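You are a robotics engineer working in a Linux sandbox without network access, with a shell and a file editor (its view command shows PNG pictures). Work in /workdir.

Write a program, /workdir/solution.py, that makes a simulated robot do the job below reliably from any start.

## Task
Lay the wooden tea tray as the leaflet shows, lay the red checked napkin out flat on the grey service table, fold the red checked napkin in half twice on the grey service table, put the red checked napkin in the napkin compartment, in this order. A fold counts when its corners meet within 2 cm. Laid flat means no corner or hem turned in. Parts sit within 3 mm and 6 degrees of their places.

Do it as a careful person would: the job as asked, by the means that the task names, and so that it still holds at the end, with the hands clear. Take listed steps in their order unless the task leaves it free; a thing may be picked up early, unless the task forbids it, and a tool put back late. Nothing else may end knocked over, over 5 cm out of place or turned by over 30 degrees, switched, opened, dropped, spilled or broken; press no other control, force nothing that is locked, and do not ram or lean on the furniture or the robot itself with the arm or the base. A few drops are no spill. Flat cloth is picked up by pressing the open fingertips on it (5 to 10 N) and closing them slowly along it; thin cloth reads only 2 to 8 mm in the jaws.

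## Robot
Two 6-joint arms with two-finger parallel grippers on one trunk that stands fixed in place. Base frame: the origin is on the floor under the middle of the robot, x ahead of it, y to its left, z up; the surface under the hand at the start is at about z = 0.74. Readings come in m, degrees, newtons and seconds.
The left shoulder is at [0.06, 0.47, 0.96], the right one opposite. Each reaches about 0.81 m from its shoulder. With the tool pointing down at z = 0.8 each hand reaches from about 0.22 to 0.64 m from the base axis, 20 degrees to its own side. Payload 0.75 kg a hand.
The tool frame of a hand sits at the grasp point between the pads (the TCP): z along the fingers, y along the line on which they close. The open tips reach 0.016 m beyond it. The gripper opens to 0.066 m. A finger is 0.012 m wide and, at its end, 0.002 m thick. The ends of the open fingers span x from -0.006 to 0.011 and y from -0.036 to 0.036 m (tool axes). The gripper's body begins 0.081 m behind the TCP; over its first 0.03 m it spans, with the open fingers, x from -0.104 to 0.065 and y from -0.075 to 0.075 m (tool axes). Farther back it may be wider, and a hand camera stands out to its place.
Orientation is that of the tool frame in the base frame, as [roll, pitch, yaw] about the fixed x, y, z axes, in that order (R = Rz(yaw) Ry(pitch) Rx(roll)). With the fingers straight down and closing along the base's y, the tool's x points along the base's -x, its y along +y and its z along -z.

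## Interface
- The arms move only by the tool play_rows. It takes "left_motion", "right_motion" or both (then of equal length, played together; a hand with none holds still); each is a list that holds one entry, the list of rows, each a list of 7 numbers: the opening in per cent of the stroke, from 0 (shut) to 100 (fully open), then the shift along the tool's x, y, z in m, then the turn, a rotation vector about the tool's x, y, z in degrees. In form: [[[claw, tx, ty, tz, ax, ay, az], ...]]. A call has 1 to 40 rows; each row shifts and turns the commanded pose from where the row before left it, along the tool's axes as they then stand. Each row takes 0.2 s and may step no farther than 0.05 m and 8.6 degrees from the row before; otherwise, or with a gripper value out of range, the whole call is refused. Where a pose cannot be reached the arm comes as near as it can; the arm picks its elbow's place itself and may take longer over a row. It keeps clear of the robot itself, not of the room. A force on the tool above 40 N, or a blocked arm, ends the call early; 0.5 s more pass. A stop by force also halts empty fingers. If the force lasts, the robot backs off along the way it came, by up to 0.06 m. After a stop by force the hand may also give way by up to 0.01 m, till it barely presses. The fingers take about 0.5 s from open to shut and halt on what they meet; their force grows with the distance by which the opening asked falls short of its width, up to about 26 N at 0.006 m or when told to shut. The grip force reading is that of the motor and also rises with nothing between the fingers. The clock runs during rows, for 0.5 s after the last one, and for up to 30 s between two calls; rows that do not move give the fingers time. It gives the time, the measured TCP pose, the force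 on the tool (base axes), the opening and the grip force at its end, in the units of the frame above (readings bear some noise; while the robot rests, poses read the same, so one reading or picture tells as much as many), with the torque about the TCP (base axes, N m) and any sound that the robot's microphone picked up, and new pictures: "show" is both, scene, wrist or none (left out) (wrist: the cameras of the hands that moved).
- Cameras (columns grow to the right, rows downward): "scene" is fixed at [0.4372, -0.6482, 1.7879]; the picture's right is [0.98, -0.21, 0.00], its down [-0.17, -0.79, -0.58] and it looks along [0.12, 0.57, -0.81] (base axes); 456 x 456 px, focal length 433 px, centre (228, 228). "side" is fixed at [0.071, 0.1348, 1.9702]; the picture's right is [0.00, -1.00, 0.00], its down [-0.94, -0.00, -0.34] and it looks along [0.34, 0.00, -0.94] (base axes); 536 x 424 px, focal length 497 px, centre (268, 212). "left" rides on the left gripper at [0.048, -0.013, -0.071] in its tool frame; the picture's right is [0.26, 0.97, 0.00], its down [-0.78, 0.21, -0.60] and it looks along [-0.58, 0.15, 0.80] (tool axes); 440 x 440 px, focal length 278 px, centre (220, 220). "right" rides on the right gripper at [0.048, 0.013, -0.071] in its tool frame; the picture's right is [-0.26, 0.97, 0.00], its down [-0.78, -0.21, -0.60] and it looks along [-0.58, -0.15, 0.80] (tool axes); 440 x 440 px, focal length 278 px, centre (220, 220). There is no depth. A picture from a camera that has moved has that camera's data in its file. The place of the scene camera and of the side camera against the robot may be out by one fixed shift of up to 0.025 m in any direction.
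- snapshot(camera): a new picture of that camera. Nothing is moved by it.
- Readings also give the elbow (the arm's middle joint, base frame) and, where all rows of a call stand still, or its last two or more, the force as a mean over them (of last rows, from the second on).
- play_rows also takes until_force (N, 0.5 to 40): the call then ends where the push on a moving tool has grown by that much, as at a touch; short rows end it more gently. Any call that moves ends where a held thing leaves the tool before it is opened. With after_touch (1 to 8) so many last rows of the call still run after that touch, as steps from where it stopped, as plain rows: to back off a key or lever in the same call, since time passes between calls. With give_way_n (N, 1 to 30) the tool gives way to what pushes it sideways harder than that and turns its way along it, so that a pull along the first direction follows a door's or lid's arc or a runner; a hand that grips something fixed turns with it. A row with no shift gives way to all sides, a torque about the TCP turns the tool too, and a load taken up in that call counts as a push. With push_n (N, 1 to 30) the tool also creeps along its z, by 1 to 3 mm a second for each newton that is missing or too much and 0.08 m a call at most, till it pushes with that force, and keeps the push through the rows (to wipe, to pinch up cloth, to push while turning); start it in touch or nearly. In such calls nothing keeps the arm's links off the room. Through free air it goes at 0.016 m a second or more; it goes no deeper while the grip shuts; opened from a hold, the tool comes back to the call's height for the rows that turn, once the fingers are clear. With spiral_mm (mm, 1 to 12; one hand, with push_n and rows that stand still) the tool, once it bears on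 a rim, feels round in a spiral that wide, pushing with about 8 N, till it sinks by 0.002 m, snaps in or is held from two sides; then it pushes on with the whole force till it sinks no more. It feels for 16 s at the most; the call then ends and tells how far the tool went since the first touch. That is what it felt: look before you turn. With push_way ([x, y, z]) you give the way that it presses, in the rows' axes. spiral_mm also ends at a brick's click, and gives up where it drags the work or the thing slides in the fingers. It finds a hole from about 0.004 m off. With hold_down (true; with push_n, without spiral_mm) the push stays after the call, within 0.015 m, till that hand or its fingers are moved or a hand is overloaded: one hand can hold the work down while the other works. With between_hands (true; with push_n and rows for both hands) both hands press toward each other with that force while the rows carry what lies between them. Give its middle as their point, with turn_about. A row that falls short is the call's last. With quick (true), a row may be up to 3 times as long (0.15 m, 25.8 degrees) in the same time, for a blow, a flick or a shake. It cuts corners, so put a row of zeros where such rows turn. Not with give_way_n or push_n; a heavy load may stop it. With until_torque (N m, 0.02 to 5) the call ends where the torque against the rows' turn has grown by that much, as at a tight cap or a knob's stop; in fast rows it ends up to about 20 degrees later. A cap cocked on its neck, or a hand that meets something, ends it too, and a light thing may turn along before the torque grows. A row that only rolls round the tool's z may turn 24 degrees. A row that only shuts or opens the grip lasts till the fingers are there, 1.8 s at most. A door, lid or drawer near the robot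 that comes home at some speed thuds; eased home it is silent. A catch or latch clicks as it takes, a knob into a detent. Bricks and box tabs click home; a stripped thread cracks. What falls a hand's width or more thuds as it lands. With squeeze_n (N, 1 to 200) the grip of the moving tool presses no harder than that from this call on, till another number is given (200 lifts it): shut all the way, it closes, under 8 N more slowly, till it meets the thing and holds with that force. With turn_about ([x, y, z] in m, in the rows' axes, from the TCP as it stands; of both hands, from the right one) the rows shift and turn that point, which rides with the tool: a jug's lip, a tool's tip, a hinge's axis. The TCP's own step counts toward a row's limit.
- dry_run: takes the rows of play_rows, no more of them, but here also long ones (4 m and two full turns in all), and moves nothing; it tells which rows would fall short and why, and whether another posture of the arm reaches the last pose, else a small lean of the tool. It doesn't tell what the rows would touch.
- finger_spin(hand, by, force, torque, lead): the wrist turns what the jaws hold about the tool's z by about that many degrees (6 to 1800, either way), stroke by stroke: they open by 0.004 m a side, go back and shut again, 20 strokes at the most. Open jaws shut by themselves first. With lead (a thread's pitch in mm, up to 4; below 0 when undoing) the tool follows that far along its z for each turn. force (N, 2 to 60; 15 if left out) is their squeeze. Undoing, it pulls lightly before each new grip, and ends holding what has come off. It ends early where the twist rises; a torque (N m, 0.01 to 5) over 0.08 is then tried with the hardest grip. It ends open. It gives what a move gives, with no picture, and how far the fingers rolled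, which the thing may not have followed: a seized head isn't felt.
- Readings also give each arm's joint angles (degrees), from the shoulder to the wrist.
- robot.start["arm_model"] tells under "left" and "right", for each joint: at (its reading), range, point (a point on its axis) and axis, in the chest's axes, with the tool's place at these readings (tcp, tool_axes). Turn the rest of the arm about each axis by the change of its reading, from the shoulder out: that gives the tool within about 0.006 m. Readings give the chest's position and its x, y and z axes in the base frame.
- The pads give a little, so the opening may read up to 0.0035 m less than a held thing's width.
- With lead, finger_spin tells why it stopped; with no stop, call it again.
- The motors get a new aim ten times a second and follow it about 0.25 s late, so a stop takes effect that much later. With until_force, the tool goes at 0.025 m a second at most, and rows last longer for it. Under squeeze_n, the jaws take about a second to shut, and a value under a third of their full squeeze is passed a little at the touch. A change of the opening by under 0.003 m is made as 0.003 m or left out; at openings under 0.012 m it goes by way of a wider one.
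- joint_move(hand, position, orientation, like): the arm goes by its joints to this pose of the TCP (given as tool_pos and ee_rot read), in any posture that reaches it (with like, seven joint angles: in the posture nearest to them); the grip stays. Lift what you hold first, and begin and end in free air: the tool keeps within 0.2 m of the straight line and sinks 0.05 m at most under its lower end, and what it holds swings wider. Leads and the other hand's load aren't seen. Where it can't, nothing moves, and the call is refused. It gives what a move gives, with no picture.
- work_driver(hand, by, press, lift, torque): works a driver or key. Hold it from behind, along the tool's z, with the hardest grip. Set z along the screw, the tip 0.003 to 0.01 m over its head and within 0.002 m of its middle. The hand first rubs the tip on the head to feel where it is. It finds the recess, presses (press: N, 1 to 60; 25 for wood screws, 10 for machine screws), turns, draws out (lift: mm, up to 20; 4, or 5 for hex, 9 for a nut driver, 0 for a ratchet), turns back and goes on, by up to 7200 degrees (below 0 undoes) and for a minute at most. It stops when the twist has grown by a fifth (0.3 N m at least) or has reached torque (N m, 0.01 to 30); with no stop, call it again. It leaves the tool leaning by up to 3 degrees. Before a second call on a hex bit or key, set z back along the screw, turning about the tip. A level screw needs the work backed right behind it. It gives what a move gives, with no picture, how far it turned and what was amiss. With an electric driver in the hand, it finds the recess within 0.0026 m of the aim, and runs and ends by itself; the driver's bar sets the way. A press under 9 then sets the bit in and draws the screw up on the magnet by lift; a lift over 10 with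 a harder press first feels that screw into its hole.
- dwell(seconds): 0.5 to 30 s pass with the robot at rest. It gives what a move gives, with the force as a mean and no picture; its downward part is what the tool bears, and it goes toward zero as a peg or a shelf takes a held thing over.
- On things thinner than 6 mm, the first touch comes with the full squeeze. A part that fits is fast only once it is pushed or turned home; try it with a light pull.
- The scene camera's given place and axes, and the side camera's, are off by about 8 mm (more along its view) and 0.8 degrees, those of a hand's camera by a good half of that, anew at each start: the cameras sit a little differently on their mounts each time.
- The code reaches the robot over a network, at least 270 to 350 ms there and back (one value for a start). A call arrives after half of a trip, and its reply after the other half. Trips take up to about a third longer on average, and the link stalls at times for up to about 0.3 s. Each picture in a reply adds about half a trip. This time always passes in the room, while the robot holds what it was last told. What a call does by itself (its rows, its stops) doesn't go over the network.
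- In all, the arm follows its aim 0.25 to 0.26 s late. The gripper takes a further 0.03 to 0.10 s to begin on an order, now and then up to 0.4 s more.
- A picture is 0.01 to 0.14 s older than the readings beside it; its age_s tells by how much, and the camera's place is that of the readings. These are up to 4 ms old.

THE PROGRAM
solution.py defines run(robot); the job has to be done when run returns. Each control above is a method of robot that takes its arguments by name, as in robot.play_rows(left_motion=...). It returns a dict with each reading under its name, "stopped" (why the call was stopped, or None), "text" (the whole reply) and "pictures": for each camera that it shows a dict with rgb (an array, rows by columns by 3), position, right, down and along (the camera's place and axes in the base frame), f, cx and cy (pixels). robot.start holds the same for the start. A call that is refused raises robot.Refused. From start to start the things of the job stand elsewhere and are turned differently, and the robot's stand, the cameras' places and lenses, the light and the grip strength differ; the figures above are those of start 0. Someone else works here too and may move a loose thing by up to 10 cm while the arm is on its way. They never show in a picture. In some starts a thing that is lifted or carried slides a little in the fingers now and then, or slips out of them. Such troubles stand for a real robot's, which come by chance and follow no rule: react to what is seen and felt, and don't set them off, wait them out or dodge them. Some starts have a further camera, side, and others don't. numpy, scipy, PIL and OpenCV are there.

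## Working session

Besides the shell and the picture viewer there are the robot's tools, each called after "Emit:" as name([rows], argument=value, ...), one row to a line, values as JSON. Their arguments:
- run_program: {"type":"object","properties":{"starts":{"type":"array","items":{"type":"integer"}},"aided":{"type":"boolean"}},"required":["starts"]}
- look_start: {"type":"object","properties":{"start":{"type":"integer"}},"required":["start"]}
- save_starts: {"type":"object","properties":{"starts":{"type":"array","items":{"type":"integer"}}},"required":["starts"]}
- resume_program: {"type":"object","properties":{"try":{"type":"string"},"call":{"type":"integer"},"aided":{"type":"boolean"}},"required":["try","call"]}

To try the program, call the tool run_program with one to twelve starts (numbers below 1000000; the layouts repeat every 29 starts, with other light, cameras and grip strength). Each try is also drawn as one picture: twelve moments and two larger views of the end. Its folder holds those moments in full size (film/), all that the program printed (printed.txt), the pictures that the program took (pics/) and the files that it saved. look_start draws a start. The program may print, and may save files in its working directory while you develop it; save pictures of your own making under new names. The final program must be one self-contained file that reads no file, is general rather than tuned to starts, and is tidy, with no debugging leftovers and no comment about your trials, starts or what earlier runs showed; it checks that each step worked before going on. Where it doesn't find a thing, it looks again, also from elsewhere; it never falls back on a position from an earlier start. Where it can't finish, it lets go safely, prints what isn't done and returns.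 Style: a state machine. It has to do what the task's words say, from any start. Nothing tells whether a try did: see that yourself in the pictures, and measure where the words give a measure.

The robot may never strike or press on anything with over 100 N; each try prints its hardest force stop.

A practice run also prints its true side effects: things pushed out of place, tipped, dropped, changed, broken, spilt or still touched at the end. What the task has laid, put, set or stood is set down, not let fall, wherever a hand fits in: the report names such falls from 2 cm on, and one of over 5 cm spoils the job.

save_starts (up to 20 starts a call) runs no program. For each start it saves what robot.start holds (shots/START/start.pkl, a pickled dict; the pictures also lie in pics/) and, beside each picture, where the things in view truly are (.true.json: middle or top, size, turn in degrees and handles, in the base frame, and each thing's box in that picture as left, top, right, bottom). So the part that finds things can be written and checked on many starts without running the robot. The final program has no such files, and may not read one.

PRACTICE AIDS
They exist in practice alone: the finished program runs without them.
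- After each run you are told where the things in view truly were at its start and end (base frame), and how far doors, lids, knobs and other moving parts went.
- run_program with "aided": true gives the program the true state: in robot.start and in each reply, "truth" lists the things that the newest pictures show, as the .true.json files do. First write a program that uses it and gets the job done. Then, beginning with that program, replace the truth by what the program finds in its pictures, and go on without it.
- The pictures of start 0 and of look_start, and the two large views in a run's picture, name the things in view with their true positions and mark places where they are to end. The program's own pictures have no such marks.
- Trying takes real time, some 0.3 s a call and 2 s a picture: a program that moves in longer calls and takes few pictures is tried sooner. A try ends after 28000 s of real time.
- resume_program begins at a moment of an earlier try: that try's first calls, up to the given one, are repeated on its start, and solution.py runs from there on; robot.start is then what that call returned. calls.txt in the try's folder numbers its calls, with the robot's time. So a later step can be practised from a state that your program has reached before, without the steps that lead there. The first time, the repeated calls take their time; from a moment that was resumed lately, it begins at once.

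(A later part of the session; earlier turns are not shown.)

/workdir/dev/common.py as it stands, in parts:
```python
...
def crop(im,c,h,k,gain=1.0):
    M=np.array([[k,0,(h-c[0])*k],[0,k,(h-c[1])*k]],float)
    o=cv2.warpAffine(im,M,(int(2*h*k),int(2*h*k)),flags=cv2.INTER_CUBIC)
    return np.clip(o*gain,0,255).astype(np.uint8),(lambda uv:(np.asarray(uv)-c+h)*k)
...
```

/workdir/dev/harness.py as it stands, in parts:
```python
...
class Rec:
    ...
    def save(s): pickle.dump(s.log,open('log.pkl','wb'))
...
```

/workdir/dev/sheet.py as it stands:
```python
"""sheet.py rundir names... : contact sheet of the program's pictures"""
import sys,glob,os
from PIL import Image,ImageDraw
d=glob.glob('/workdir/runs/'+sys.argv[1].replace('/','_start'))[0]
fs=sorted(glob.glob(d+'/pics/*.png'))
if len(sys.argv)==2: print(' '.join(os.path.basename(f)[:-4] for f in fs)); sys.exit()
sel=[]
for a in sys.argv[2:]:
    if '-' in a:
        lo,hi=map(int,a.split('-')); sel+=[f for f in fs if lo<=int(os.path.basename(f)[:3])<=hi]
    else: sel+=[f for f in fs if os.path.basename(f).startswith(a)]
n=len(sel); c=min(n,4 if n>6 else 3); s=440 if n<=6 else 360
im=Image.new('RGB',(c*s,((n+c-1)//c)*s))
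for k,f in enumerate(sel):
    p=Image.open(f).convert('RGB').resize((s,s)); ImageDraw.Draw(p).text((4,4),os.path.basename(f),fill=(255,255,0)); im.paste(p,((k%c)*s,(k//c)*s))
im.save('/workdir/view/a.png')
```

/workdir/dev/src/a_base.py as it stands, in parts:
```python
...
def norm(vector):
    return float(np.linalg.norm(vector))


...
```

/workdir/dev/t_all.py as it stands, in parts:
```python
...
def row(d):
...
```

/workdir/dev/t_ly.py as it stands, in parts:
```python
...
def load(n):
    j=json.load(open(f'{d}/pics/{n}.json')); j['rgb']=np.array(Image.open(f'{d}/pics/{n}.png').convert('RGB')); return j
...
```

Emit:
run_program(starts=[283,284,285,286,287,288,289,290,291,292,293,294], aided=false)

```text
start 283: the program ran to its end; ended at 689 s after 312 calls; force stops 0; side effects: none; picture: runs/058_start283/film.png
truly, at the start (base frame, m): small steel teapot middle [0.684, 0.429, 0.78], turned -37.0 degrees; tea infuser middle [0.368, 0.281, 0.764], turned 69.0 degrees; teapot lid middle [0.535, 0.402, 0.755], turned -135.0 degrees; clay cup middle [0.379, 0.424, 0.771], turned 13.0 degrees; red checked napkin middle [0.406, 0.08, 0.74], its own corners [[0.249, 0.257, 0.741], [0.233, -0.066, 0.741], [0.555, -0.089, 0.741], [0.571, 0.233, 0.741]], 100% lying open; grey service table top [0.57, 0.09, 0.74], turned -90.0 degrees; napkin compartment top [0.369, -0.255, 0.746], turned -90.0 degrees; wooden tea tray middle [0.438, -0.255, 0.753], turned -90.0 degrees; tea tray leaflet middle [0.741, -0.134, 0.873], turned -87.0 degrees
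truly, at the end (base frame, m): small steel teapot middle [0.541, -0.294, 0.788], turned -87.0 degrees; tea infuser middle [0.539, -0.291, 0.797], turned 0.0 degrees; teapot lid middle [0.54, -0.291, 0.829], turned 134.0 degrees; clay cup middle [0.541, -0.181, 0.779], turned -55.0 degrees; red checked napkin middle [0.365, -0.253, 0.751], its own corners [[0.445, -0.175, 0.747], [0.437, -0.177, 0.75], [0.438, -0.176, 0.748], [0.441, -0.177, 0.748]], 26% lying open; grey service table top [0.57, 0.09, 0.74], turned -90.0 degrees; napkin compartment top [0.369, -0.255, 0.746], turned -90.0 degrees; wooden tea tray middle [0.438, -0.255, 0.753], turned -90.0 degrees
Done.

start 284: the program ran to its end; ended at 752 s after 332 calls; force stops 0; side effects: none; picture: runs/058_start284/film.png
truly, at the start (base frame, m): small steel teapot middle [0.445, 0.402, 0.78], turned -125.0 degrees; tea infuser middle [0.394, 0.237, 0.764], turned -134.0 degrees; teapot lid middle [0.241, 0.289, 0.755], turned -92.0 degrees; clay cup middle [0.257, 0.398, 0.771], turned 9.0 degrees; red checked napkin middle [0.368, 0.018, 0.74], its own corners [[0.228, 0.208, 0.741], [0.182, -0.112, 0.741], [0.501, -0.164, 0.741], [0.546, 0.156, 0.741]], 100% lying open; grey service table top [0.52, 0.04, 0.74], turned -90.0 degrees; napkin compartment top [0.319, -0.305, 0.746], turned -90.0 degrees; wooden tea tray middle [0.388, -0.305, 0.753], turned -90.0 degrees
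truly, at the end (base frame, m): small steel teapot middle [0.49, -0.344, 0.788], turned -90.0 degrees; tea infuser middle [0.491, -0.341, 0.797], turned 156.0 degrees; teapot lid middle [0.491, -0.341, 0.829], turned -153.0 degrees; clay cup middle [0.492, -0.231, 0.779], turned -51.0 degrees; red checked napkin middle [0.318, -0.301, 0.752], its own corners [[0.395, -0.229, 0.747], [0.398, -0.23, 0.748], [0.398, -0.22, 0.747], [0.384, -0.235, 0.748]], 26% lying open; grey service table top [0.52, 0.04, 0.74], turned -90.0 degrees; napkin compartment top [0.319, -0.305, 0.746], turned -90.0 degrees; wooden tea tray middle [0.388, -0.305, 0.753], turned -90.0 degrees
fold_again: the pinches of 5.0 and 5.2 mm haven't taken the napkin as they should
Done.

start 285: the program ran to its end; ended at 987 s after 436 calls; force stops 0; side effects: none; picture: runs/058_start285/film.png
truly, at the start (base frame, m): small steel teapot middle [0.588, 0.442, 0.78], turned 53.0 degrees; tea infuser middle [0.51, 0.288, 0.764], turned 6.0 degrees; teapot lid middle [0.339, 0.27, 0.755], turned -105.0 degrees; clay cup middle [0.45, 0.42, 0.771], turned -104.0 degrees; red checked napkin middle [0.435, 0.051, 0.741], its own corners [[0.327, 0.257, 0.755], [0.231, -0.048, 0.741], [0.538, -0.149, 0.741], [0.632, 0.159, 0.741]], 100% lying open; grey service table top [0.52, 0.04, 0.74], turned -90.0 degrees; napkin compartment top [0.319, -0.305, 0.746], turned -90.0 degrees; wooden tea tray middle [0.388, -0.305, 0.753], turned -90.0 degrees
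truly, at the end (base frame, m): small steel teapot middle [0.491, -0.344, 0.788], turned -91.0 degrees; tea infuser middle [0.492, -0.341, 0.797], turned -70.0 degrees; teapot lid middle [0.493, -0.341, 0.829], turned -169.0 degrees; clay cup middle [0.491, -0.232, 0.779], turned -170.0 degrees; red checked napkin middle [0.327, -0.295, 0.75], its own corners [[0.419, -0.236, 0.746], [0.402, -0.221, 0.75], [0.4, -0.213, 0.747], [0.387, -0.212, 0.747]], 28% lying open; grey service table top [0.52, 0.04, 0.74], turned -90.0 degrees; napkin compartment top [0.319, -0.305, 0.746], turned -90.0 degrees; wooden tea tray middle [0.388, -0.305, 0.753], turned -90.0 degrees
place_part: the teapot is not in the hand (stopped in row 12 (right hand): the held thing left the tool; the commanded pose is now the measured one)
fold_again: the pinches of 2.6 and 6.7 mm haven't taken the napkin as they should
Done.

start 286: the program ran to its end; ended at 704 s after 309 calls; force stops 0; side effects: none; picture: runs/058_start286/film.png
truly, at the start (base frame, m): small steel teapot middle [0.621, 0.435, 0.78], turned 65.0 degrees; tea infuser middle [0.486, 0.322, 0.764], turned 172.0 degrees; teapot lid middle [0.316, 0.312, 0.755], turned 99.0 degrees; clay cup middle [0.493, 0.578, 0.771], turned -99.0 degrees; red checked napkin middle [0.468, 0.088, 0.74], its own corners [[0.337, 0.285, 0.741], [0.276, -0.033, 0.741], [0.592, -0.1, 0.741], [0.653, 0.217, 0.741]], 100% lying open; grey service table top [0.57, 0.09, 0.74], turned -90.0 degrees; napkin compartment top [0.369, -0.255, 0.746], turned -90.0 degrees; wooden tea tray middle [0.438, -0.255, 0.753], turned -90.0 degrees
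truly, at the end (base frame, m): small steel teapot middle [0.541, -0.294, 0.788], turned -91.0 degrees; tea infuser middle [0.542, -0.291, 0.797], turned 95.0 degrees; teapot lid middle [0.542, -0.291, 0.829], turned 29.0 degrees; clay cup middle [0.541, -0.181, 0.779], turned -123.0 degrees; red checked napkin middle [0.358, -0.269, 0.751], its own corners [[0.431, -0.191, 0.747], [0.426, -0.193, 0.75], [0.428, -0.19, 0.749], [0.427, -0.188, 0.747]], 25% lying open; grey service table top [0.57, 0.09, 0.74], turned -90.0 degrees; napkin compartment top [0.369, -0.255, 0.746], turned -90.0 degrees; wooden tea tray middle [0.438, -0.255, 0.753], turned -90.0 degrees
Done.

start 287: the program ran to its end; ended at 771 s after 350 calls; force stops 0; side effects: none; picture: runs/058_start287/film.png
truly, at the start (base frame, m): small steel teapot middle [0.636, 0.304, 0.78], turned -27.0 degrees; tea infuser middle [0.452, 0.38, 0.764], turned -48.0 degrees; teapot lid middle [0.402, 0.245, 0.755], turned 105.0 degrees; clay cup middle [0.494, 0.513, 0.771], turned -38.0 degrees; red checked napkin middle [0.466, 0.053, 0.741], its own corners [[0.382, 0.26, 0.777], [0.255, -0.024, 0.74], [0.547, -0.157, 0.741], [0.673, 0.141, 0.741]], 100% lying open; grey service table top [0.62, 0.04, 0.74], turned -90.0 degrees; napkin compartment top [0.419, -0.305, 0.746], turned -90.0 degrees; wooden tea tray middle [0.488, -0.305, 0.753], turned -90.0 degrees
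truly, at the end (base frame, m): small steel teapot middle [0.591, -0.343, 0.788], turned -91.0 degrees; tea infuser middle [0.592, -0.34, 0.797], turned -123.0 degrees; teapot lid middle [0.591, -0.34, 0.829], turned 43.0 degrees; clay cup middle [0.589, -0.23, 0.779], turned -89.0 degrees; red checked napkin middle [0.425, -0.307, 0.75], its own corners [[0.506, -0.229, 0.747], [0.499, -0.233, 0.75], [0.498, -0.231, 0.749], [0.494, -0.228, 0.748]], 27% lying open; grey service table top [0.62, 0.04, 0.74], turned -90.0 degrees; napkin compartment top [0.419, -0.305, 0.746], turned -90.0 degrees; wooden tea tray middle [0.488, -0.305, 0.753], turned -90.0 degrees
place_part: the hand doesn't get down round the cup
Done.

start 288: the program ran to its end; ended at 687 s after 312 calls; force stops 0; side effects: none; picture: runs/058_start288/film.png
truly, at the start (base frame, m): small steel teapot middle [0.645, 0.434, 0.78], turned -173.0 degrees; tea infuser middle [0.492, 0.446, 0.764], turned -17.0 degrees; teapot lid middle [0.299, 0.42, 0.755], turned -92.0 degrees; clay cup middle [0.571, 0.315, 0.771], turned 63.0 degrees; red checked napkin middle [0.411, 0.093, 0.74], its own corners [[0.216, 0.228, 0.741], [0.276, -0.09, 0.741], [0.595, -0.036, 0.741], [0.535, 0.281, 0.741]], 100% lying open; grey service table top [0.57, 0.09, 0.74], turned -90.0 degrees; napkin compartment top [0.369, -0.255, 0.746], turned -90.0 degrees; wooden tea tray middle [0.438, -0.255, 0.753], turned -90.0 degrees; tea tray leaflet middle [0.774, -0.093, 0.873], turned -90.0 degrees
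truly, at the end (base frame, m): small steel teapot middle [0.542, -0.295, 0.788], turned -88.0 degrees; tea infuser middle [0.542, -0.292, 0.797], turned -117.0 degrees; teapot lid middle [0.542, -0.293, 0.829], turned -179.0 degrees; clay cup middle [0.54, -0.181, 0.779], turned 3.0 degrees; red checked napkin middle [0.378, -0.261, 0.749], its own corners [[0.465, -0.188, 0.747], [0.457, -0.188, 0.748], [0.446, -0.182, 0.749], [0.452, -0.182, 0.747]], 27% lying open; grey service table top [0.57, 0.09, 0.74], turned -90.0 degrees; napkin compartment top [0.369, -0.255, 0.746], turned -90.0 degrees; wooden tea tray middle [0.438, -0.255, 0.753], turned -90.0 degrees
Done.

start 289: the program ran to its end; ended at 770 s after 329 calls; force stops 0; side effects: none; picture: runs/058_start289/film.png
truly, at the start (base frame, m): small steel teapot middle [0.592, 0.358, 0.78], turned -107.0 degrees; tea infuser middle [0.626, 0.217, 0.764], turned 9.0 degrees; teapot lid middle [0.415, 0.261, 0.755], turned -173.0 degrees; clay cup middle [0.378, 0.404, 0.771], turned 146.0 degrees; red checked napkin middle [0.478, 0.005, 0.74], its own corners [[0.278, 0.13, 0.741], [0.352, -0.184, 0.746], [0.668, -0.116, 0.741], [0.594, 0.198, 0.741]], 100% lying open; grey service table top [0.62, 0.04, 0.74], turned -90.0 degrees; napkin compartment top [0.419, -0.305, 0.746], turned -90.0 degrees; wooden tea tray middle [0.488, -0.305, 0.753], turned -90.0 degrees
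truly, at the end (base frame, m): small steel teapot middle [0.593, -0.342, 0.788], turned -91.0 degrees; tea infuser middle [0.593, -0.339, 0.797], turned -64.0 degrees; teapot lid middle [0.593, -0.339, 0.829], turned 125.0 degrees; clay cup middle [0.594, -0.229, 0.779], turned 115.0 degrees; red checked napkin middle [0.415, -0.306, 0.751], its own corners [[0.493, -0.244, 0.747], [0.489, -0.233, 0.75], [0.495, -0.233, 0.748], [0.497, -0.234, 0.747]], 25% lying open; grey service table top [0.62, 0.04, 0.74], turned -90.0 degrees; napkin compartment top [0.421, -0.299, 0.746], turned -91.0 degrees; wooden tea tray middle [0.49, -0.3, 0.753], turned -91.0 degrees
hand_over: the infuser is not in the hand (stopped in row 8 (left hand): the held thing left the tool; the commanded pose is now the measured one)
Done.

start 290: the program ran to its end; ended at 650 s after 294 calls; force stops 0; side effects: none; picture: runs/058_start290/film.png
truly, at the start (base frame, m): small steel teapot middle [0.478, 0.561, 0.78], turned -167.0 degrees; tea infuser middle [0.414, 0.401, 0.764], turned 21.0 degrees; teapot lid middle [0.389, 0.273, 0.755], turned -89.0 degrees; clay cup middle [0.594, 0.275, 0.771], turned 3.0 degrees; red checked napkin middle [0.438, 0.042, 0.74], its own corners [[0.287, 0.223, 0.741], [0.26, -0.099, 0.741], [0.582, -0.131, 0.741], [0.608, 0.191, 0.741]], 100% lying open; grey service table top [0.57, 0.09, 0.74], turned -90.0 degrees; napkin compartment top [0.369, -0.255, 0.746], turned -90.0 degrees; wooden tea tray middle [0.438, -0.255, 0.753], turned -90.0 degrees
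truly, at the end (base frame, m): small steel teapot middle [0.541, -0.294, 0.788], turned -91.0 degrees; tea infuser middle [0.541, -0.291, 0.797], turned -54.0 degrees; teapot lid middle [0.541, -0.292, 0.829], turned -160.0 degrees; clay cup middle [0.542, -0.18, 0.779], turned -44.0 degrees; red checked napkin middle [0.374, -0.253, 0.75], its own corners [[0.454, -0.176, 0.747], [0.448, -0.178, 0.75], [0.447, -0.177, 0.749], [0.448, -0.176, 0.748]], 27% lying open; grey service table top [0.57, 0.09, 0.74], turned -90.0 degrees; napkin compartment top [0.369, -0.255, 0.746], turned -90.0 degrees; wooden tea tray middle [0.438, -0.255, 0.753], turned -90.0 degrees
Done.

start 291: the program ran to its end; ended at 675 s after 309 calls; force stops 0; side effects: none; picture: runs/058_start291/film.png
truly, at the start (base frame, m): small steel teapot middle [0.582, 0.383, 0.78], turned -118.0 degrees; tea infuser middle [0.389, 0.274, 0.764], turned -2.0 degrees; teapot lid middle [0.504, 0.215, 0.755], turned 153.0 degrees; clay cup middle [0.333, 0.457, 0.771], turned 33.0 degrees; red checked napkin middle [0.413, 0.005, 0.74], its own corners [[0.242, 0.167, 0.741], [0.253, -0.156, 0.741], [0.576, -0.151, 0.741], [0.565, 0.172, 0.741]], 100% lying open; grey service table top [0.57, 0.04, 0.74], turned -90.0 degrees; napkin compartment top [0.369, -0.305, 0.746], turned -90.0 degrees; wooden tea tray middle [0.438, -0.305, 0.753], turned -90.0 degrees
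truly, at the end (base frame, m): small steel teapot middle [0.54, -0.344, 0.788], turned -89.0 degrees; tea infuser middle [0.54, -0.342, 0.797], turned -84.0 degrees; teapot lid middle [0.54, -0.341, 0.829], turned 83.0 degrees; clay cup middle [0.541, -0.231, 0.779], turned -47.0 degrees; red checked napkin middle [0.368, -0.299, 0.751], its own corners [[0.437, -0.221, 0.747], [0.437, -0.219, 0.75], [0.44, -0.217, 0.749], [0.44, -0.217, 0.748]], 26% lying open; grey service table top [0.57, 0.04, 0.74], turned -90.0 degrees; napkin compartment top [0.369, -0.305, 0.746], turned -90.0 degrees; wooden tea tray middle [0.438, -0.305, 0.753], turned -90.0 degrees
hand_over: the hand doesn't get down round the infuser
Done.

start 292: the program ran to its end; ended at 656 s after 278 calls; force stops 0; side effects: none; picture: runs/058_start292/film.png
truly, at the start (base frame, m): small steel teapot middle [0.498, 0.237, 0.78], turned -171.0 degrees; tea infuser middle [0.292, 0.215, 0.764], turned 12.0 degrees; teapot lid middle [0.288, 0.348, 0.755], turned 26.0 degrees; clay cup middle [0.427, 0.385, 0.771], turned -132.0 degrees; red checked napkin middle [0.414, 0.011, 0.74], its own corners [[0.22, 0.147, 0.741], [0.278, -0.171, 0.741], [0.597, -0.12, 0.741], [0.539, 0.198, 0.741]], 100% lying open; grey service table top [0.52, 0.04, 0.74], turned -90.0 degrees; napkin compartment top [0.319, -0.305, 0.746], turned -90.0 degrees; wooden tea tray middle [0.388, -0.305, 0.753], turned -90.0 degrees; tea tray leaflet middle [0.705, -0.183, 0.873], turned -98.0 degrees
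truly, at the end (base frame, m): small steel teapot middle [0.492, -0.343, 0.788], turned -89.0 degrees; tea infuser middle [0.493, -0.34, 0.797], turned -32.0 degrees; teapot lid middle [0.492, -0.341, 0.829], turned -46.0 degrees; clay cup middle [0.491, -0.232, 0.779], turned 164.0 degrees; red checked napkin middle [0.32, -0.299, 0.749], its own corners [[0.394, -0.218, 0.747], [0.387, -0.219, 0.75], [0.388, -0.215, 0.748], [0.388, -0.214, 0.747]], 27% lying open; grey service table top [0.52, 0.04, 0.74], turned -90.0 degrees; napkin compartment top [0.319, -0.305, 0.746], turned -90.0 degrees; wooden tea tray middle [0.388, -0.305, 0.753], turned -90.0 degrees
Done.

start 293: the program ran to its end; ended at 651 s after 279 calls; force stops 0; side effects: none; picture: runs/058_start293/film.png
truly, at the start (base frame, m): small steel teapot middle [0.762, 0.454, 0.78], turned 132.0 degrees; tea infuser middle [0.436, 0.349, 0.764], turned -46.0 degrees; teapot lid middle [0.539, 0.218, 0.755], turned -156.0 degrees; clay cup middle [0.579, 0.334, 0.771], turned -178.0 degrees; red checked napkin middle [0.46, 0.023, 0.74], its own corners [[0.298, 0.195, 0.741], [0.291, -0.128, 0.741], [0.613, -0.142, 0.741], [0.621, 0.181, 0.741]], 100% lying open; grey service table top [0.62, 0.04, 0.74], turned -90.0 degrees; napkin compartment top [0.419, -0.305, 0.746], turned -90.0 degrees; wooden tea tray middle [0.488, -0.305, 0.753], turned -90.0 degrees
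truly, at the end (base frame, m): small steel teapot middle [0.59, -0.345, 0.788], turned -89.0 degrees; tea infuser middle [0.591, -0.342, 0.797], turned -113.0 degrees; teapot lid middle [0.591, -0.341, 0.829], turned 147.0 degrees; clay cup middle [0.591, -0.231, 0.779], turned 135.0 degrees; red checked napkin middle [0.419, -0.304, 0.751], its own corners [[0.482, -0.233, 0.747], [0.5, -0.22, 0.748], [0.503, -0.219, 0.747], [0.471, -0.228, 0.747]], 28% lying open; grey service table top [0.62, 0.04, 0.74], turned -90.0 degrees; napkin compartment top [0.419, -0.305, 0.746], turned -90.0 degrees; wooden tea tray middle [0.488, -0.305, 0.753], turned -90.0 degrees
Done.

start 294: the program ran to its end; ended at 797 s after 344 calls; force stops 0; side effects: none; picture: runs/058_start294/film.png
truly, at the start (base frame, m): small steel teapot middle [0.674, 0.226, 0.78], turned 164.0 degrees; tea infuser middle [0.432, 0.202, 0.764], turned 110.0 degrees; teapot lid middle [0.312, 0.279, 0.755], turned -58.0 degrees; clay cup middle [0.292, 0.39, 0.771], turned -156.0 degrees; red checked napkin middle [0.374, 0.016, 0.74], its own corners [[0.199, 0.174, 0.741], [0.218, -0.148, 0.741], [0.541, -0.136, 0.741], [0.522, 0.187, 0.741]], 100% lying open; grey service table top [0.52, 0.04, 0.74], turned -90.0 degrees; napkin compartment top [0.319, -0.305, 0.746], turned -90.0 degrees; wooden tea tray middle [0.388, -0.305, 0.753], turned -90.0 degrees
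truly, at the end (base frame, m): small steel teapot middle [0.49, -0.344, 0.788], turned -89.0 degrees; tea infuser middle [0.49, -0.341, 0.797], turned 48.0 degrees; teapot lid middle [0.491, -0.34, 0.829], turned -117.0 degrees; clay cup middle [0.491, -0.231, 0.779], turned 144.0 degrees; red checked napkin middle [0.322, -0.318, 0.751], its own corners [[0.389, -0.233, 0.747], [0.387, -0.238, 0.749], [0.392, -0.233, 0.748], [0.38, -0.237, 0.748]], 25% lying open; grey service table top [0.52, 0.04, 0.74], turned -90.0 degrees; napkin compartment top [0.319, -0.305, 0.746], turned -90.0 degrees; wooden tea tray middle [0.388, -0.305, 0.753], turned -90.0 degrees
fold_again: the pinches of 5.0 and 4.6 mm haven't taken the napkin as they should
Done.
```

```bash
cd /workdir/dev; for s in 293 285 284 288; do python3 sheet.py 058/$s | tr ' ' '\n' | tail -24 | tr '\n' ' '; echo; done; cat > t_seq.py <<'E'
import sys,glob,os,json
from PIL import Image,ImageDraw
import numpy as np
rows=[]
for a in sys.argv[1:]:
    d='/workdir/runs/'+a.replace('/','_start')
    L=sorted(glob.glob(d+'/pics/*_left.png')); R=sorted(glob.glob(d+'/pics/*_right.png'))
    post=L[-2]; n=int(os.path.basename(post)[:3])
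    hov=[f for f in R if int(os.path.basename(f)[:3])<n][-1]
    sur=[f for f in R if int(os.path.basename(f)[:3])<n][-2]
    after=[f for f in R if int(os.path.basename(f)[:3])>n]
    sel=[sur,hov,L[-3],post,after[1],after[-1]]
    t=[]
    for f in sel:
        im=Image.open(f).convert('RGB').crop((20,0,420,320)).resize((300,240)); im=Image.fromarray(np.clip(np.array(im)*(215/np.percentile(im,99)),0,255).astype('uint8')); ImageDraw.Draw(im).text((3,3),a[-3:]+' '+os.path.basename(f),fill=(255,255,0)); t.append(np.array(im))
    rows.append(np.hstack(t))
Image.fromarray(np.vstack(rows)).save('/workdir/view/a.png')
E
python3 t_seq.py 058/293 058/285 058/284 058/288 058/290
```

```text
215_right 224_left 224_right 225_left 225_right 226_left 226_right 228_left 228_right 247_left 247_right 249_left 249_right 256_left 262_left 268_left 274_left 283_left 285_left 287_right 301_right 302_right 322_right 324_right 
341_left 354_left 354_right 357_left 357_right 363_left 368_left 374_left 380_left 409_left 410_left 412_right 426_right 427_right 441_right 442_right 461_right 462_right 469_right 470_right 478_right 479_right 487_right 488_right 
243_left 243_right 260_left 260_right 263_left 263_right 269_left 284_left 284_right 286_left 286_right 293_left 299_left 315_left 316_left 318_right 334_right 336_right 347_right 349_right 369_right 370_right 378_right 379_right 
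243_left 243_right 244_left 244_right 247_left 247_right 263_left 263_right 265_left 265_right 272_left 278_left 286_left 295_left 297_left 299_right 315_right 316_right 337_right 339_right 347_right 348_right 357_right 358_right 
```

View /workdir/view/a.png

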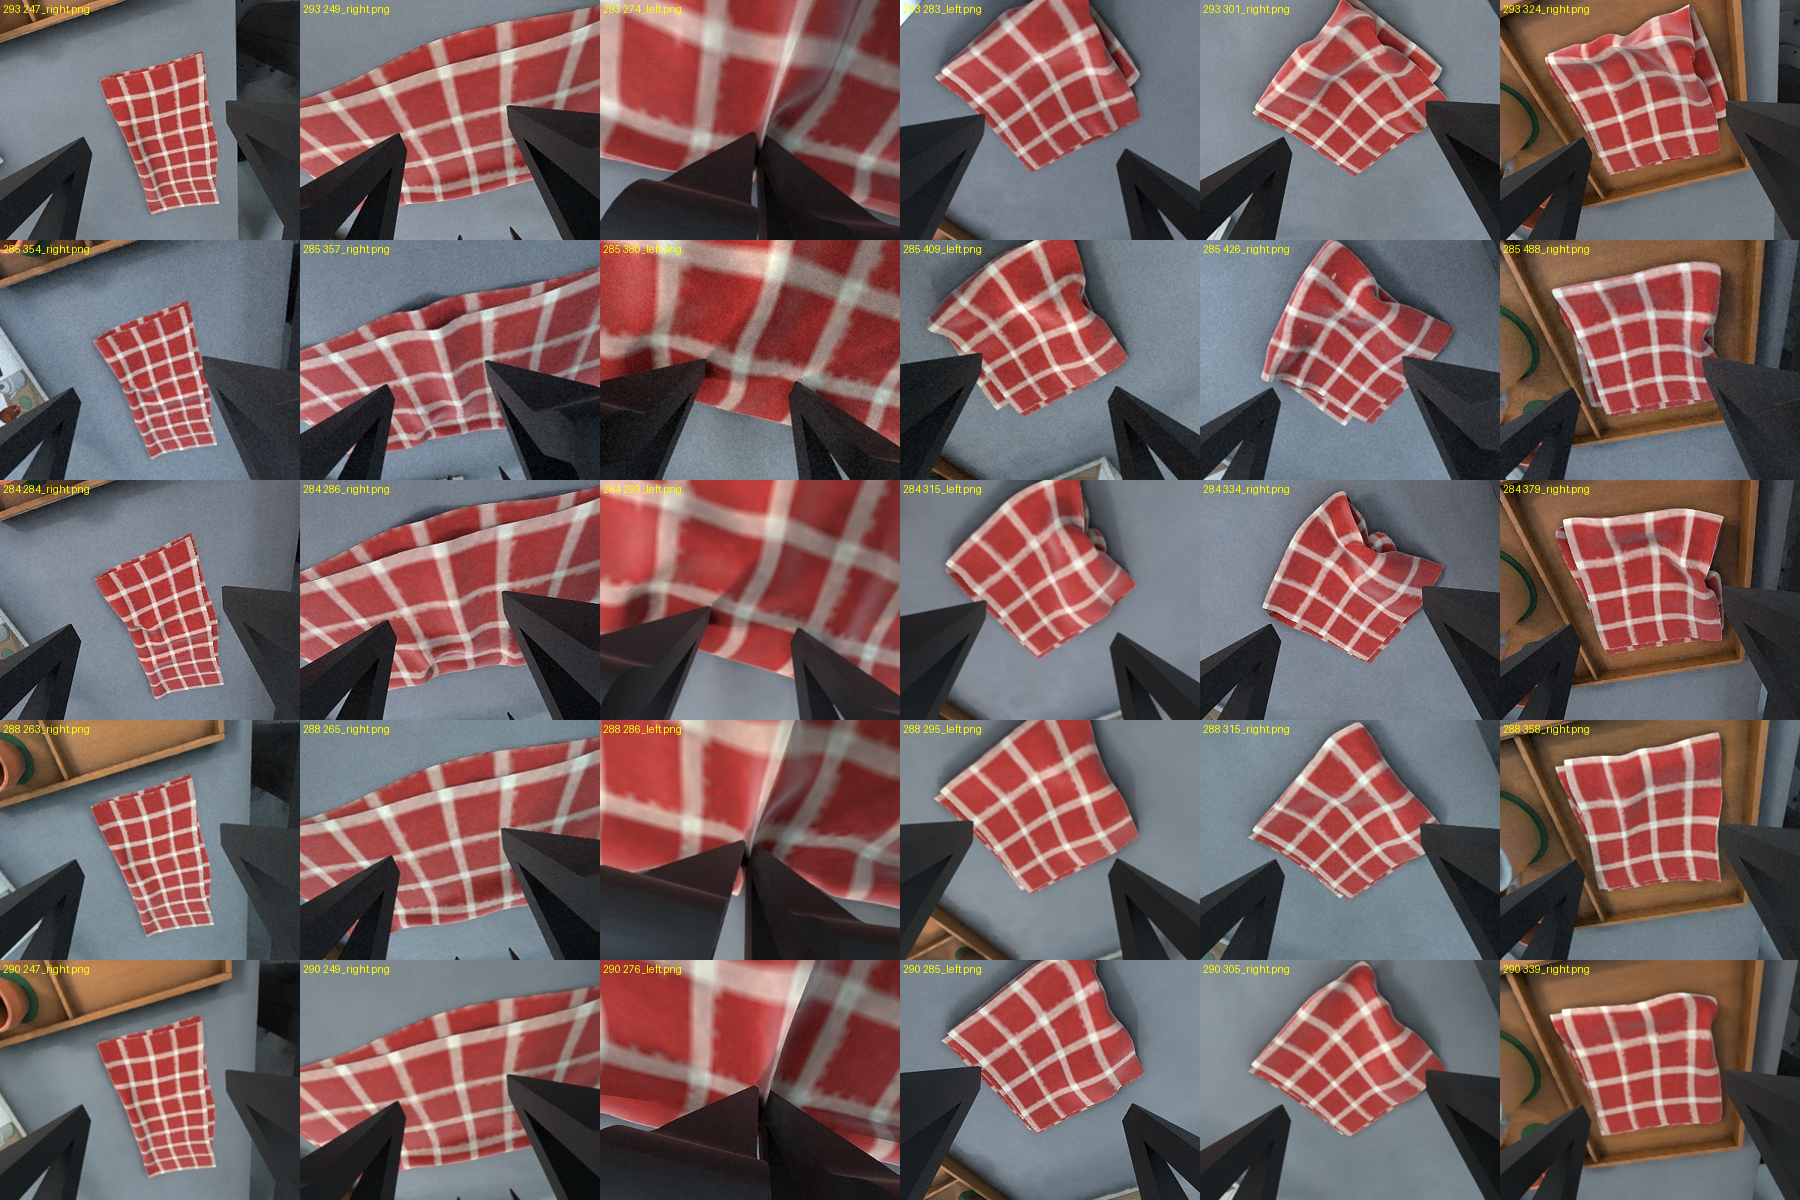

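```bash
cd /workdir/dev; cat > t_sl.py <<'E'
import sys,glob,pickle,numpy as np
from t_all import row,f
runs=[int(a) for a in sys.argv[1:]] or range(35,54)
for run in runs:
    for d in sorted(glob.glob(f'/workdir/runs/{run:03d}_start*')):
        try: L=pickle.load(open(d+'/log.pkl','rb')); r=row(d)
        except Exception: continue
        S=[];prev=None
        for e in L:
            if e['tag'] in('check_first_fold','smoothed'):
                N=[t for t in e.get('truth',[]) if t['name']=='red checked napkin']
                if N and prev!=e['tag']:
                    C=1000*np.array(N[0]['own_corners'])[:,:2]; prev=e['tag']
                    if np.linalg.norm(C[0]-C[3])<100: S.append((C,N[0]['top_z']*1000-740))
            else: prev=None
        if len(S)>1: print(d[-12:].replace('_start','/'),' > '.join('%3.0f %3.0f [%s] t%2.0f'%(np.linalg.norm(C[0]-C[1]),np.linalg.norm(C[3]-C[2]),f(np.r_[C[0]-C[3],C[1]-C[2]]),t) for C,t in S),'M %.0f %.0f'%(r.get('tablem',np.nan),r.get('traym',np.nan)))
E
python3 t_sl.py; sed -n 1,200p src/d_arms.py | grep -n "def "
```

```text
035/169 319 323 [ -1   3   1   7] t15 > 320 316 [  3   7   7   3] t14 > 314 316 [ -2   2   8   4] t18 M 22 19
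035/171 323 322 [ -7   9  -3   8] t15 > 320 313 [ -5   9   0   3] t14 M 18 21
035/179 317 322 [ -8   4  -6   9] t15 > 312 308 [ -5   8  -2   4] t16 > 303 304 [ -9   5  -8   6] t18 > 311 315 [-11   1 -10   5] t19 M 36 31
035/180 324 323 [-10   6  -1   5] t15 > 318 316 [-11   4  -1   2] t17 M 11 12
035/188 323 323 [ -6   7  -1   7] t15 > 318 315 [ -5   8   0   5] t16 > 319 319 [ -4  11  -2  11] t14 > 312 312 [ -3  15  -4  15] t19 M 45 42
035/202 317 323 [ -7  -2   2   4] t15 > 318 306 [ -3   4  11  -8] t14 > 312 308 [ -3   3   6  -1] t17 M 9 7
/035/38 319 323 [ -8   1   4   5] t16 > 318 316 [ -4   3   7   1] t15 > 301 307 [ -6   4   1  10] t16 M 205 194
/035/44 318 324 [ -7   1   0   7] t15 > 317 318 [ -1   5   3   6] t19 > 303 322 [-14  -3  -3  16] t18 > 298 317 [-18  -6  -2  13] t20 M 22 23
/035/46 319 323 [ -7   0  -1   4] t15 > 318 311 [  0   4   3  -3] t15 M 5 13
036/188 322 323 [ -9   5  -2   6] t15 > 319 317 [ -6   5  -1   3] t16 M 15 14
038/169 320 323 [ -6   4  -1   7] t14 > 317 311 [ -2   8   2   3] t16 M 15 8
038/205 310 312 [  1   2   3   4] t33 > 305 292 [ -3   3  21 -13] t21 M 40 35
038/206 324 323 [ -5   6   1   5] t15 > 294 316 [-16 -12  -3  12] t17 M 46 31
038/211 322 323 [ -5   7  -4   8] t15 > 295 321 [-21  -8  -8  18] t21 M 38 29
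038/214 314 323 [  0   5   0  14] t15 > 301 304 [  0   6   2   9] t18 M 9 16
043/212 321 323 [ -5   4   4   6] t16 > 320 316 [  0   6  13   2] t22 M 27 28
044/218 320 323 [ -9   3   1   6] t15 > 314 307 [ -8   3   7  -3] t16 M 19 22
044/230 322 323 [ -8   4  -1   5] t15 > 323 314 [ -3  10   2   1] t13 M 19 21
047/207 323 323 [ -8   4  -3   4] t15 > 309 307 [ -3   1   3  -1] t16 M 34 10
048/203 324 322 [ -8   6  -2   4] t15 > 322 315 [ -2   8  -1   1] t13 M 16 14
049/221 323 322 [ -8   7  -3   6] t15 >  67  22 [-16  27   0 -15] t57 M nan nan
051/237 320 323 [ -9   5  -2   8] t15 > 319 313 [ -6   8   6   3] t15 M 17 16
14:def joints_of(hand, pose):
26:def pose_of(hand, joints):
34:def within_reach(hand, pose):
41:def joint_lag(joints, direction):
48:def hand_axes(hand, point, lean=0.0, roll=0.0):
53:def between(hand, start, end, share):
62:def fine_enough(poses, step, angle):
66:def still(opening):
74:    def __init__(self, hand, start):
83:    def read(self, reply):
90:    def pose_at(self, joints):
94:    def pose(self):
97:    def view(self, picture):
102:    def rows(self, poses, opening):
120:    def __init__(self, robot):
125:    def __getitem__(self, hand):
128:    def play(self, rows, show=False, **options):
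140:    def plan_rows(self, paths, opening, step, rest, pace):
155:    def follow(self, paths, opening=None, step=0.03, rest=0, show=False, **options):
171:    def go(self, hand, *poses, **options):
174:    def travel(self, hand, pose, **options):
184:    def park(self, hand):
188:    def settle(self, goals, within=0.001, tries=5, **options):
196:    def grip(self, hands, opening, rows=3, **options):
```

```bash
cd /workdir/dev; python3 t_all.py 036 043 044 045 047 048 051 052 053 2>/dev/null > /tmp/all.txt; grep -E "036/130|043/206|043/218|044/213|044/217|044/221|045/206|047/206|051/243|040/215" /tmp/all.txt | cut -c1-150; for d in 036_start130 043_start206 043_start218 044_start213 044_start217 044_start221; do echo $d $(grep -h "stripes" /workdir/runs/$d/out.txt) $(grep -ho "MAX [0-9]*" /workdir/runs/$d/out.txt | tr '\n' ' '); done; echo; echo "all stripes:"; for d in /workdir/runs/0{36,37,40,41,43,44,45,47,51,52,53}_start*; do s=$(grep -h "stripes" $d/out.txt | head -1 | awk '{print $2}'); n=$(grep -c "balanced" $d/out.txt); [ -n "$s" ] && echo -n "$s/n$n/$(grep -ho 'MAX [0-9]*' $d/out.txt | head -1 | cut -c5-) "; done
```

```text
036/130 F1 -10   5  -3   5 st 12 | a   7   0  -5  -3 b  -7   1   3   3 M 16 | a  13   2  -9  -6 b  -0   0   1  -1 M 21 | 0-1:  10  19
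043/206 F1  -1   8   1   8 st 18 | a   3 -10   4   3 b  -7   4   4  -1 M 17 | a   7  -7   2  -1 b  -4   6   1  -3 M 17 | 0-1:  -0   2   5   7   9   9 
043/218 F1  -2   6   1   9 st 16 | a   3 -10  13  -6 b -11   0   2   8 M 24 | a   7  -9  10  -8 b  -9   1   1   7 M 22 | 0-1:   9   6   8   9  14  14 
044/213 F1  -8   2  -1   4 st 14 | a  -1 -14   8   7 b  -5   0   4   1 M 22 | a   4 -15   6   4 b   3  -1   6  -7 M 22 | 0-1:  -9 -10  -0
044/217 F1 -13   4   3   3 st 14 | a  -4  -9   8   4 b  -7  -1   5   4 M 18 | a   3  -4   9  -8 b  -2   1   0   1 M 17 | 0-1:  -8  -3  11
044/221 F1  -7   7  -2   5 st 12 | a  14   1  -8  -8 b   7  -3  -2  -2 M 24 | 0-1:  22
045/206 F1  -8   5   0   5 st 14 | a -17  -1  16   2 b -20   4   5  11 M 42 | a -20  -0  16   5 b  -2   3  -2   1 M 36 | 0-1: -19 -19 -25
047/206 F1  -8   6   0   5 st 14 | a -14  15   3  -5 b  -0  -9   5   4 M 30 | a  -8  13  -0  -5 b  -2 -10   5   7 M 24 | 0-1:  -9  -2  -3
036_start130 stripes 17,-30 MAX 16 MAX 20 MAX 21
043_start206 stripes 20,-27 MAX 17 MAX 18 MAX 18 MAX 18 MAX 17 MAX 20 MAX 17 MAX 17
043_start218 stripes 19,-26 MAX 24 MAX 24 MAX 24 MAX 24 MAX 23 MAX 22 MAX 20 MAX 22
044_start213 stripes 18,-26 MAX 22 MAX 23 MAX 22 MAX 22 MAX 22 MAX 28 MAX 28 MAX 28
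044_start217 stripes 13,-28 MAX 18 MAX 19 MAX 17 MAX 17 MAX 13 MAX 19 MAX 19
044_start221 stripes 28,-27 MAX 24 MAX 24 MAX 24

all stripes:
17,-30/n1/16 20,-26/n1/13 17,-26/n1/9 18,-27/n1/14 17,-26/n1/9 10,-27/n2/15 19,-24/n1/16 17,-26/n1/11 18,-26/n1/14 18,-26/n1/16 19,-26/n1/12 19,-26/n1/10 18,-27/n1/11 18,-24/n1/30 18,-25/n1/15 20,-26/n1/15 19,-26/n1/10 19,-27/n1/21 21,-25/n1/17 18,-25/n1/11 18,-27/n1/8 17,-26/n1/16 17,-30/n1/10 19,-25/n1/12 18,-27/n1/12 18,-26/n1/24 18,-26/n1/11 19,-24/n1/10 19,-26/n1/11 18,-24/n1/17 19,-26/n1/8 18,-26/n1/9 18,-25/n1/170 18,-27/n1/15 19,-22/n1/13 18,-26/n1/13 19,-27/n1/15 19,-26/n1/12 18,-25/n1/14 19,-25/n1/14 20,-26/n1/16 17,-25/n1/43 19,-27/n1/13 20,-25/n1/20 20,-27/n1/17 18,-25/n1/10 19,-26/n1/10 8,-22/n2/27 19,-26/n1/9 20,-25/n1/15 19,-26/n1/24 20,-26/n1/42 19,-26/n1/26 19,-26/n1/13 19,-25/n1/9 8,-25/n1/17 17,-28/n1/15 17,-28/n1/6 14,-25/n1/15 19,-26/n1/14 18,-26/n1/22 13,-28/n1/18 17,-32/n2/19 28,-27/n1/24 17,-26/n1/20 10,-27/n2/19 19,-26/n1/10 18,-26/n1/10 19,-26/n1/42 18,-26/n1/12 18,-26/n1/9 18,-27/n1/9 20,-25/n1/9 19,-26/n1/10 19,-26/n1/15 18,-26/n1/10 19,-25/n1/13 19,-26/n1/14 18,-25/n1/9 18,-26/n1/12 22,-25/n1/30 9,-41/n2/34 17,-27/n1/11 18,-26/n1/12 18,-25/n1/10 17,-25/n1/220 17,-27/n1/14 19,-26/n1/47 17,-26/n1/10 20,-26/n1/12 18,-27/n1/11 28,-24/n2/17 18,-25/n1/10 17,-25/n1/49 18,-26/n1/13 19,-25/n1/15 18,-25/n1/15 18,-24/n1/13 19,-26/n1/12 21,-28/n1/11 
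```

```bash
cd /workdir/runs; for d in 058_start*; do echo $d $(stat -c %y $d/pics/000_scene.png | cut -c12-19) $(stat -c %y $(ls $d/pics/*.png | tail -1) | cut -c12-19) $(stat -c %y $d/film.png | cut -c12-19); done
```

```text
058_start283 00:00:00 00:00:00 00:00:00
058_start284 00:00:00 00:00:00 00:00:00
058_start285 00:00:00 00:00:00 00:00:00
058_start286 00:00:00 00:00:00 00:00:00
058_start287 00:00:00 00:00:00 00:00:00
058_start288 00:00:00 00:00:00 00:00:00
058_start289 00:00:00 00:00:00 00:00:00
058_start290 00:00:00 00:00:00 00:00:00
058_start291 00:00:00 00:00:00 00:00:00
058_start292 00:00:00 00:00:00 00:00:00
058_start293 00:00:00 00:00:00 00:00:00
058_start294 00:00:00 00:00:00 00:00:00
```

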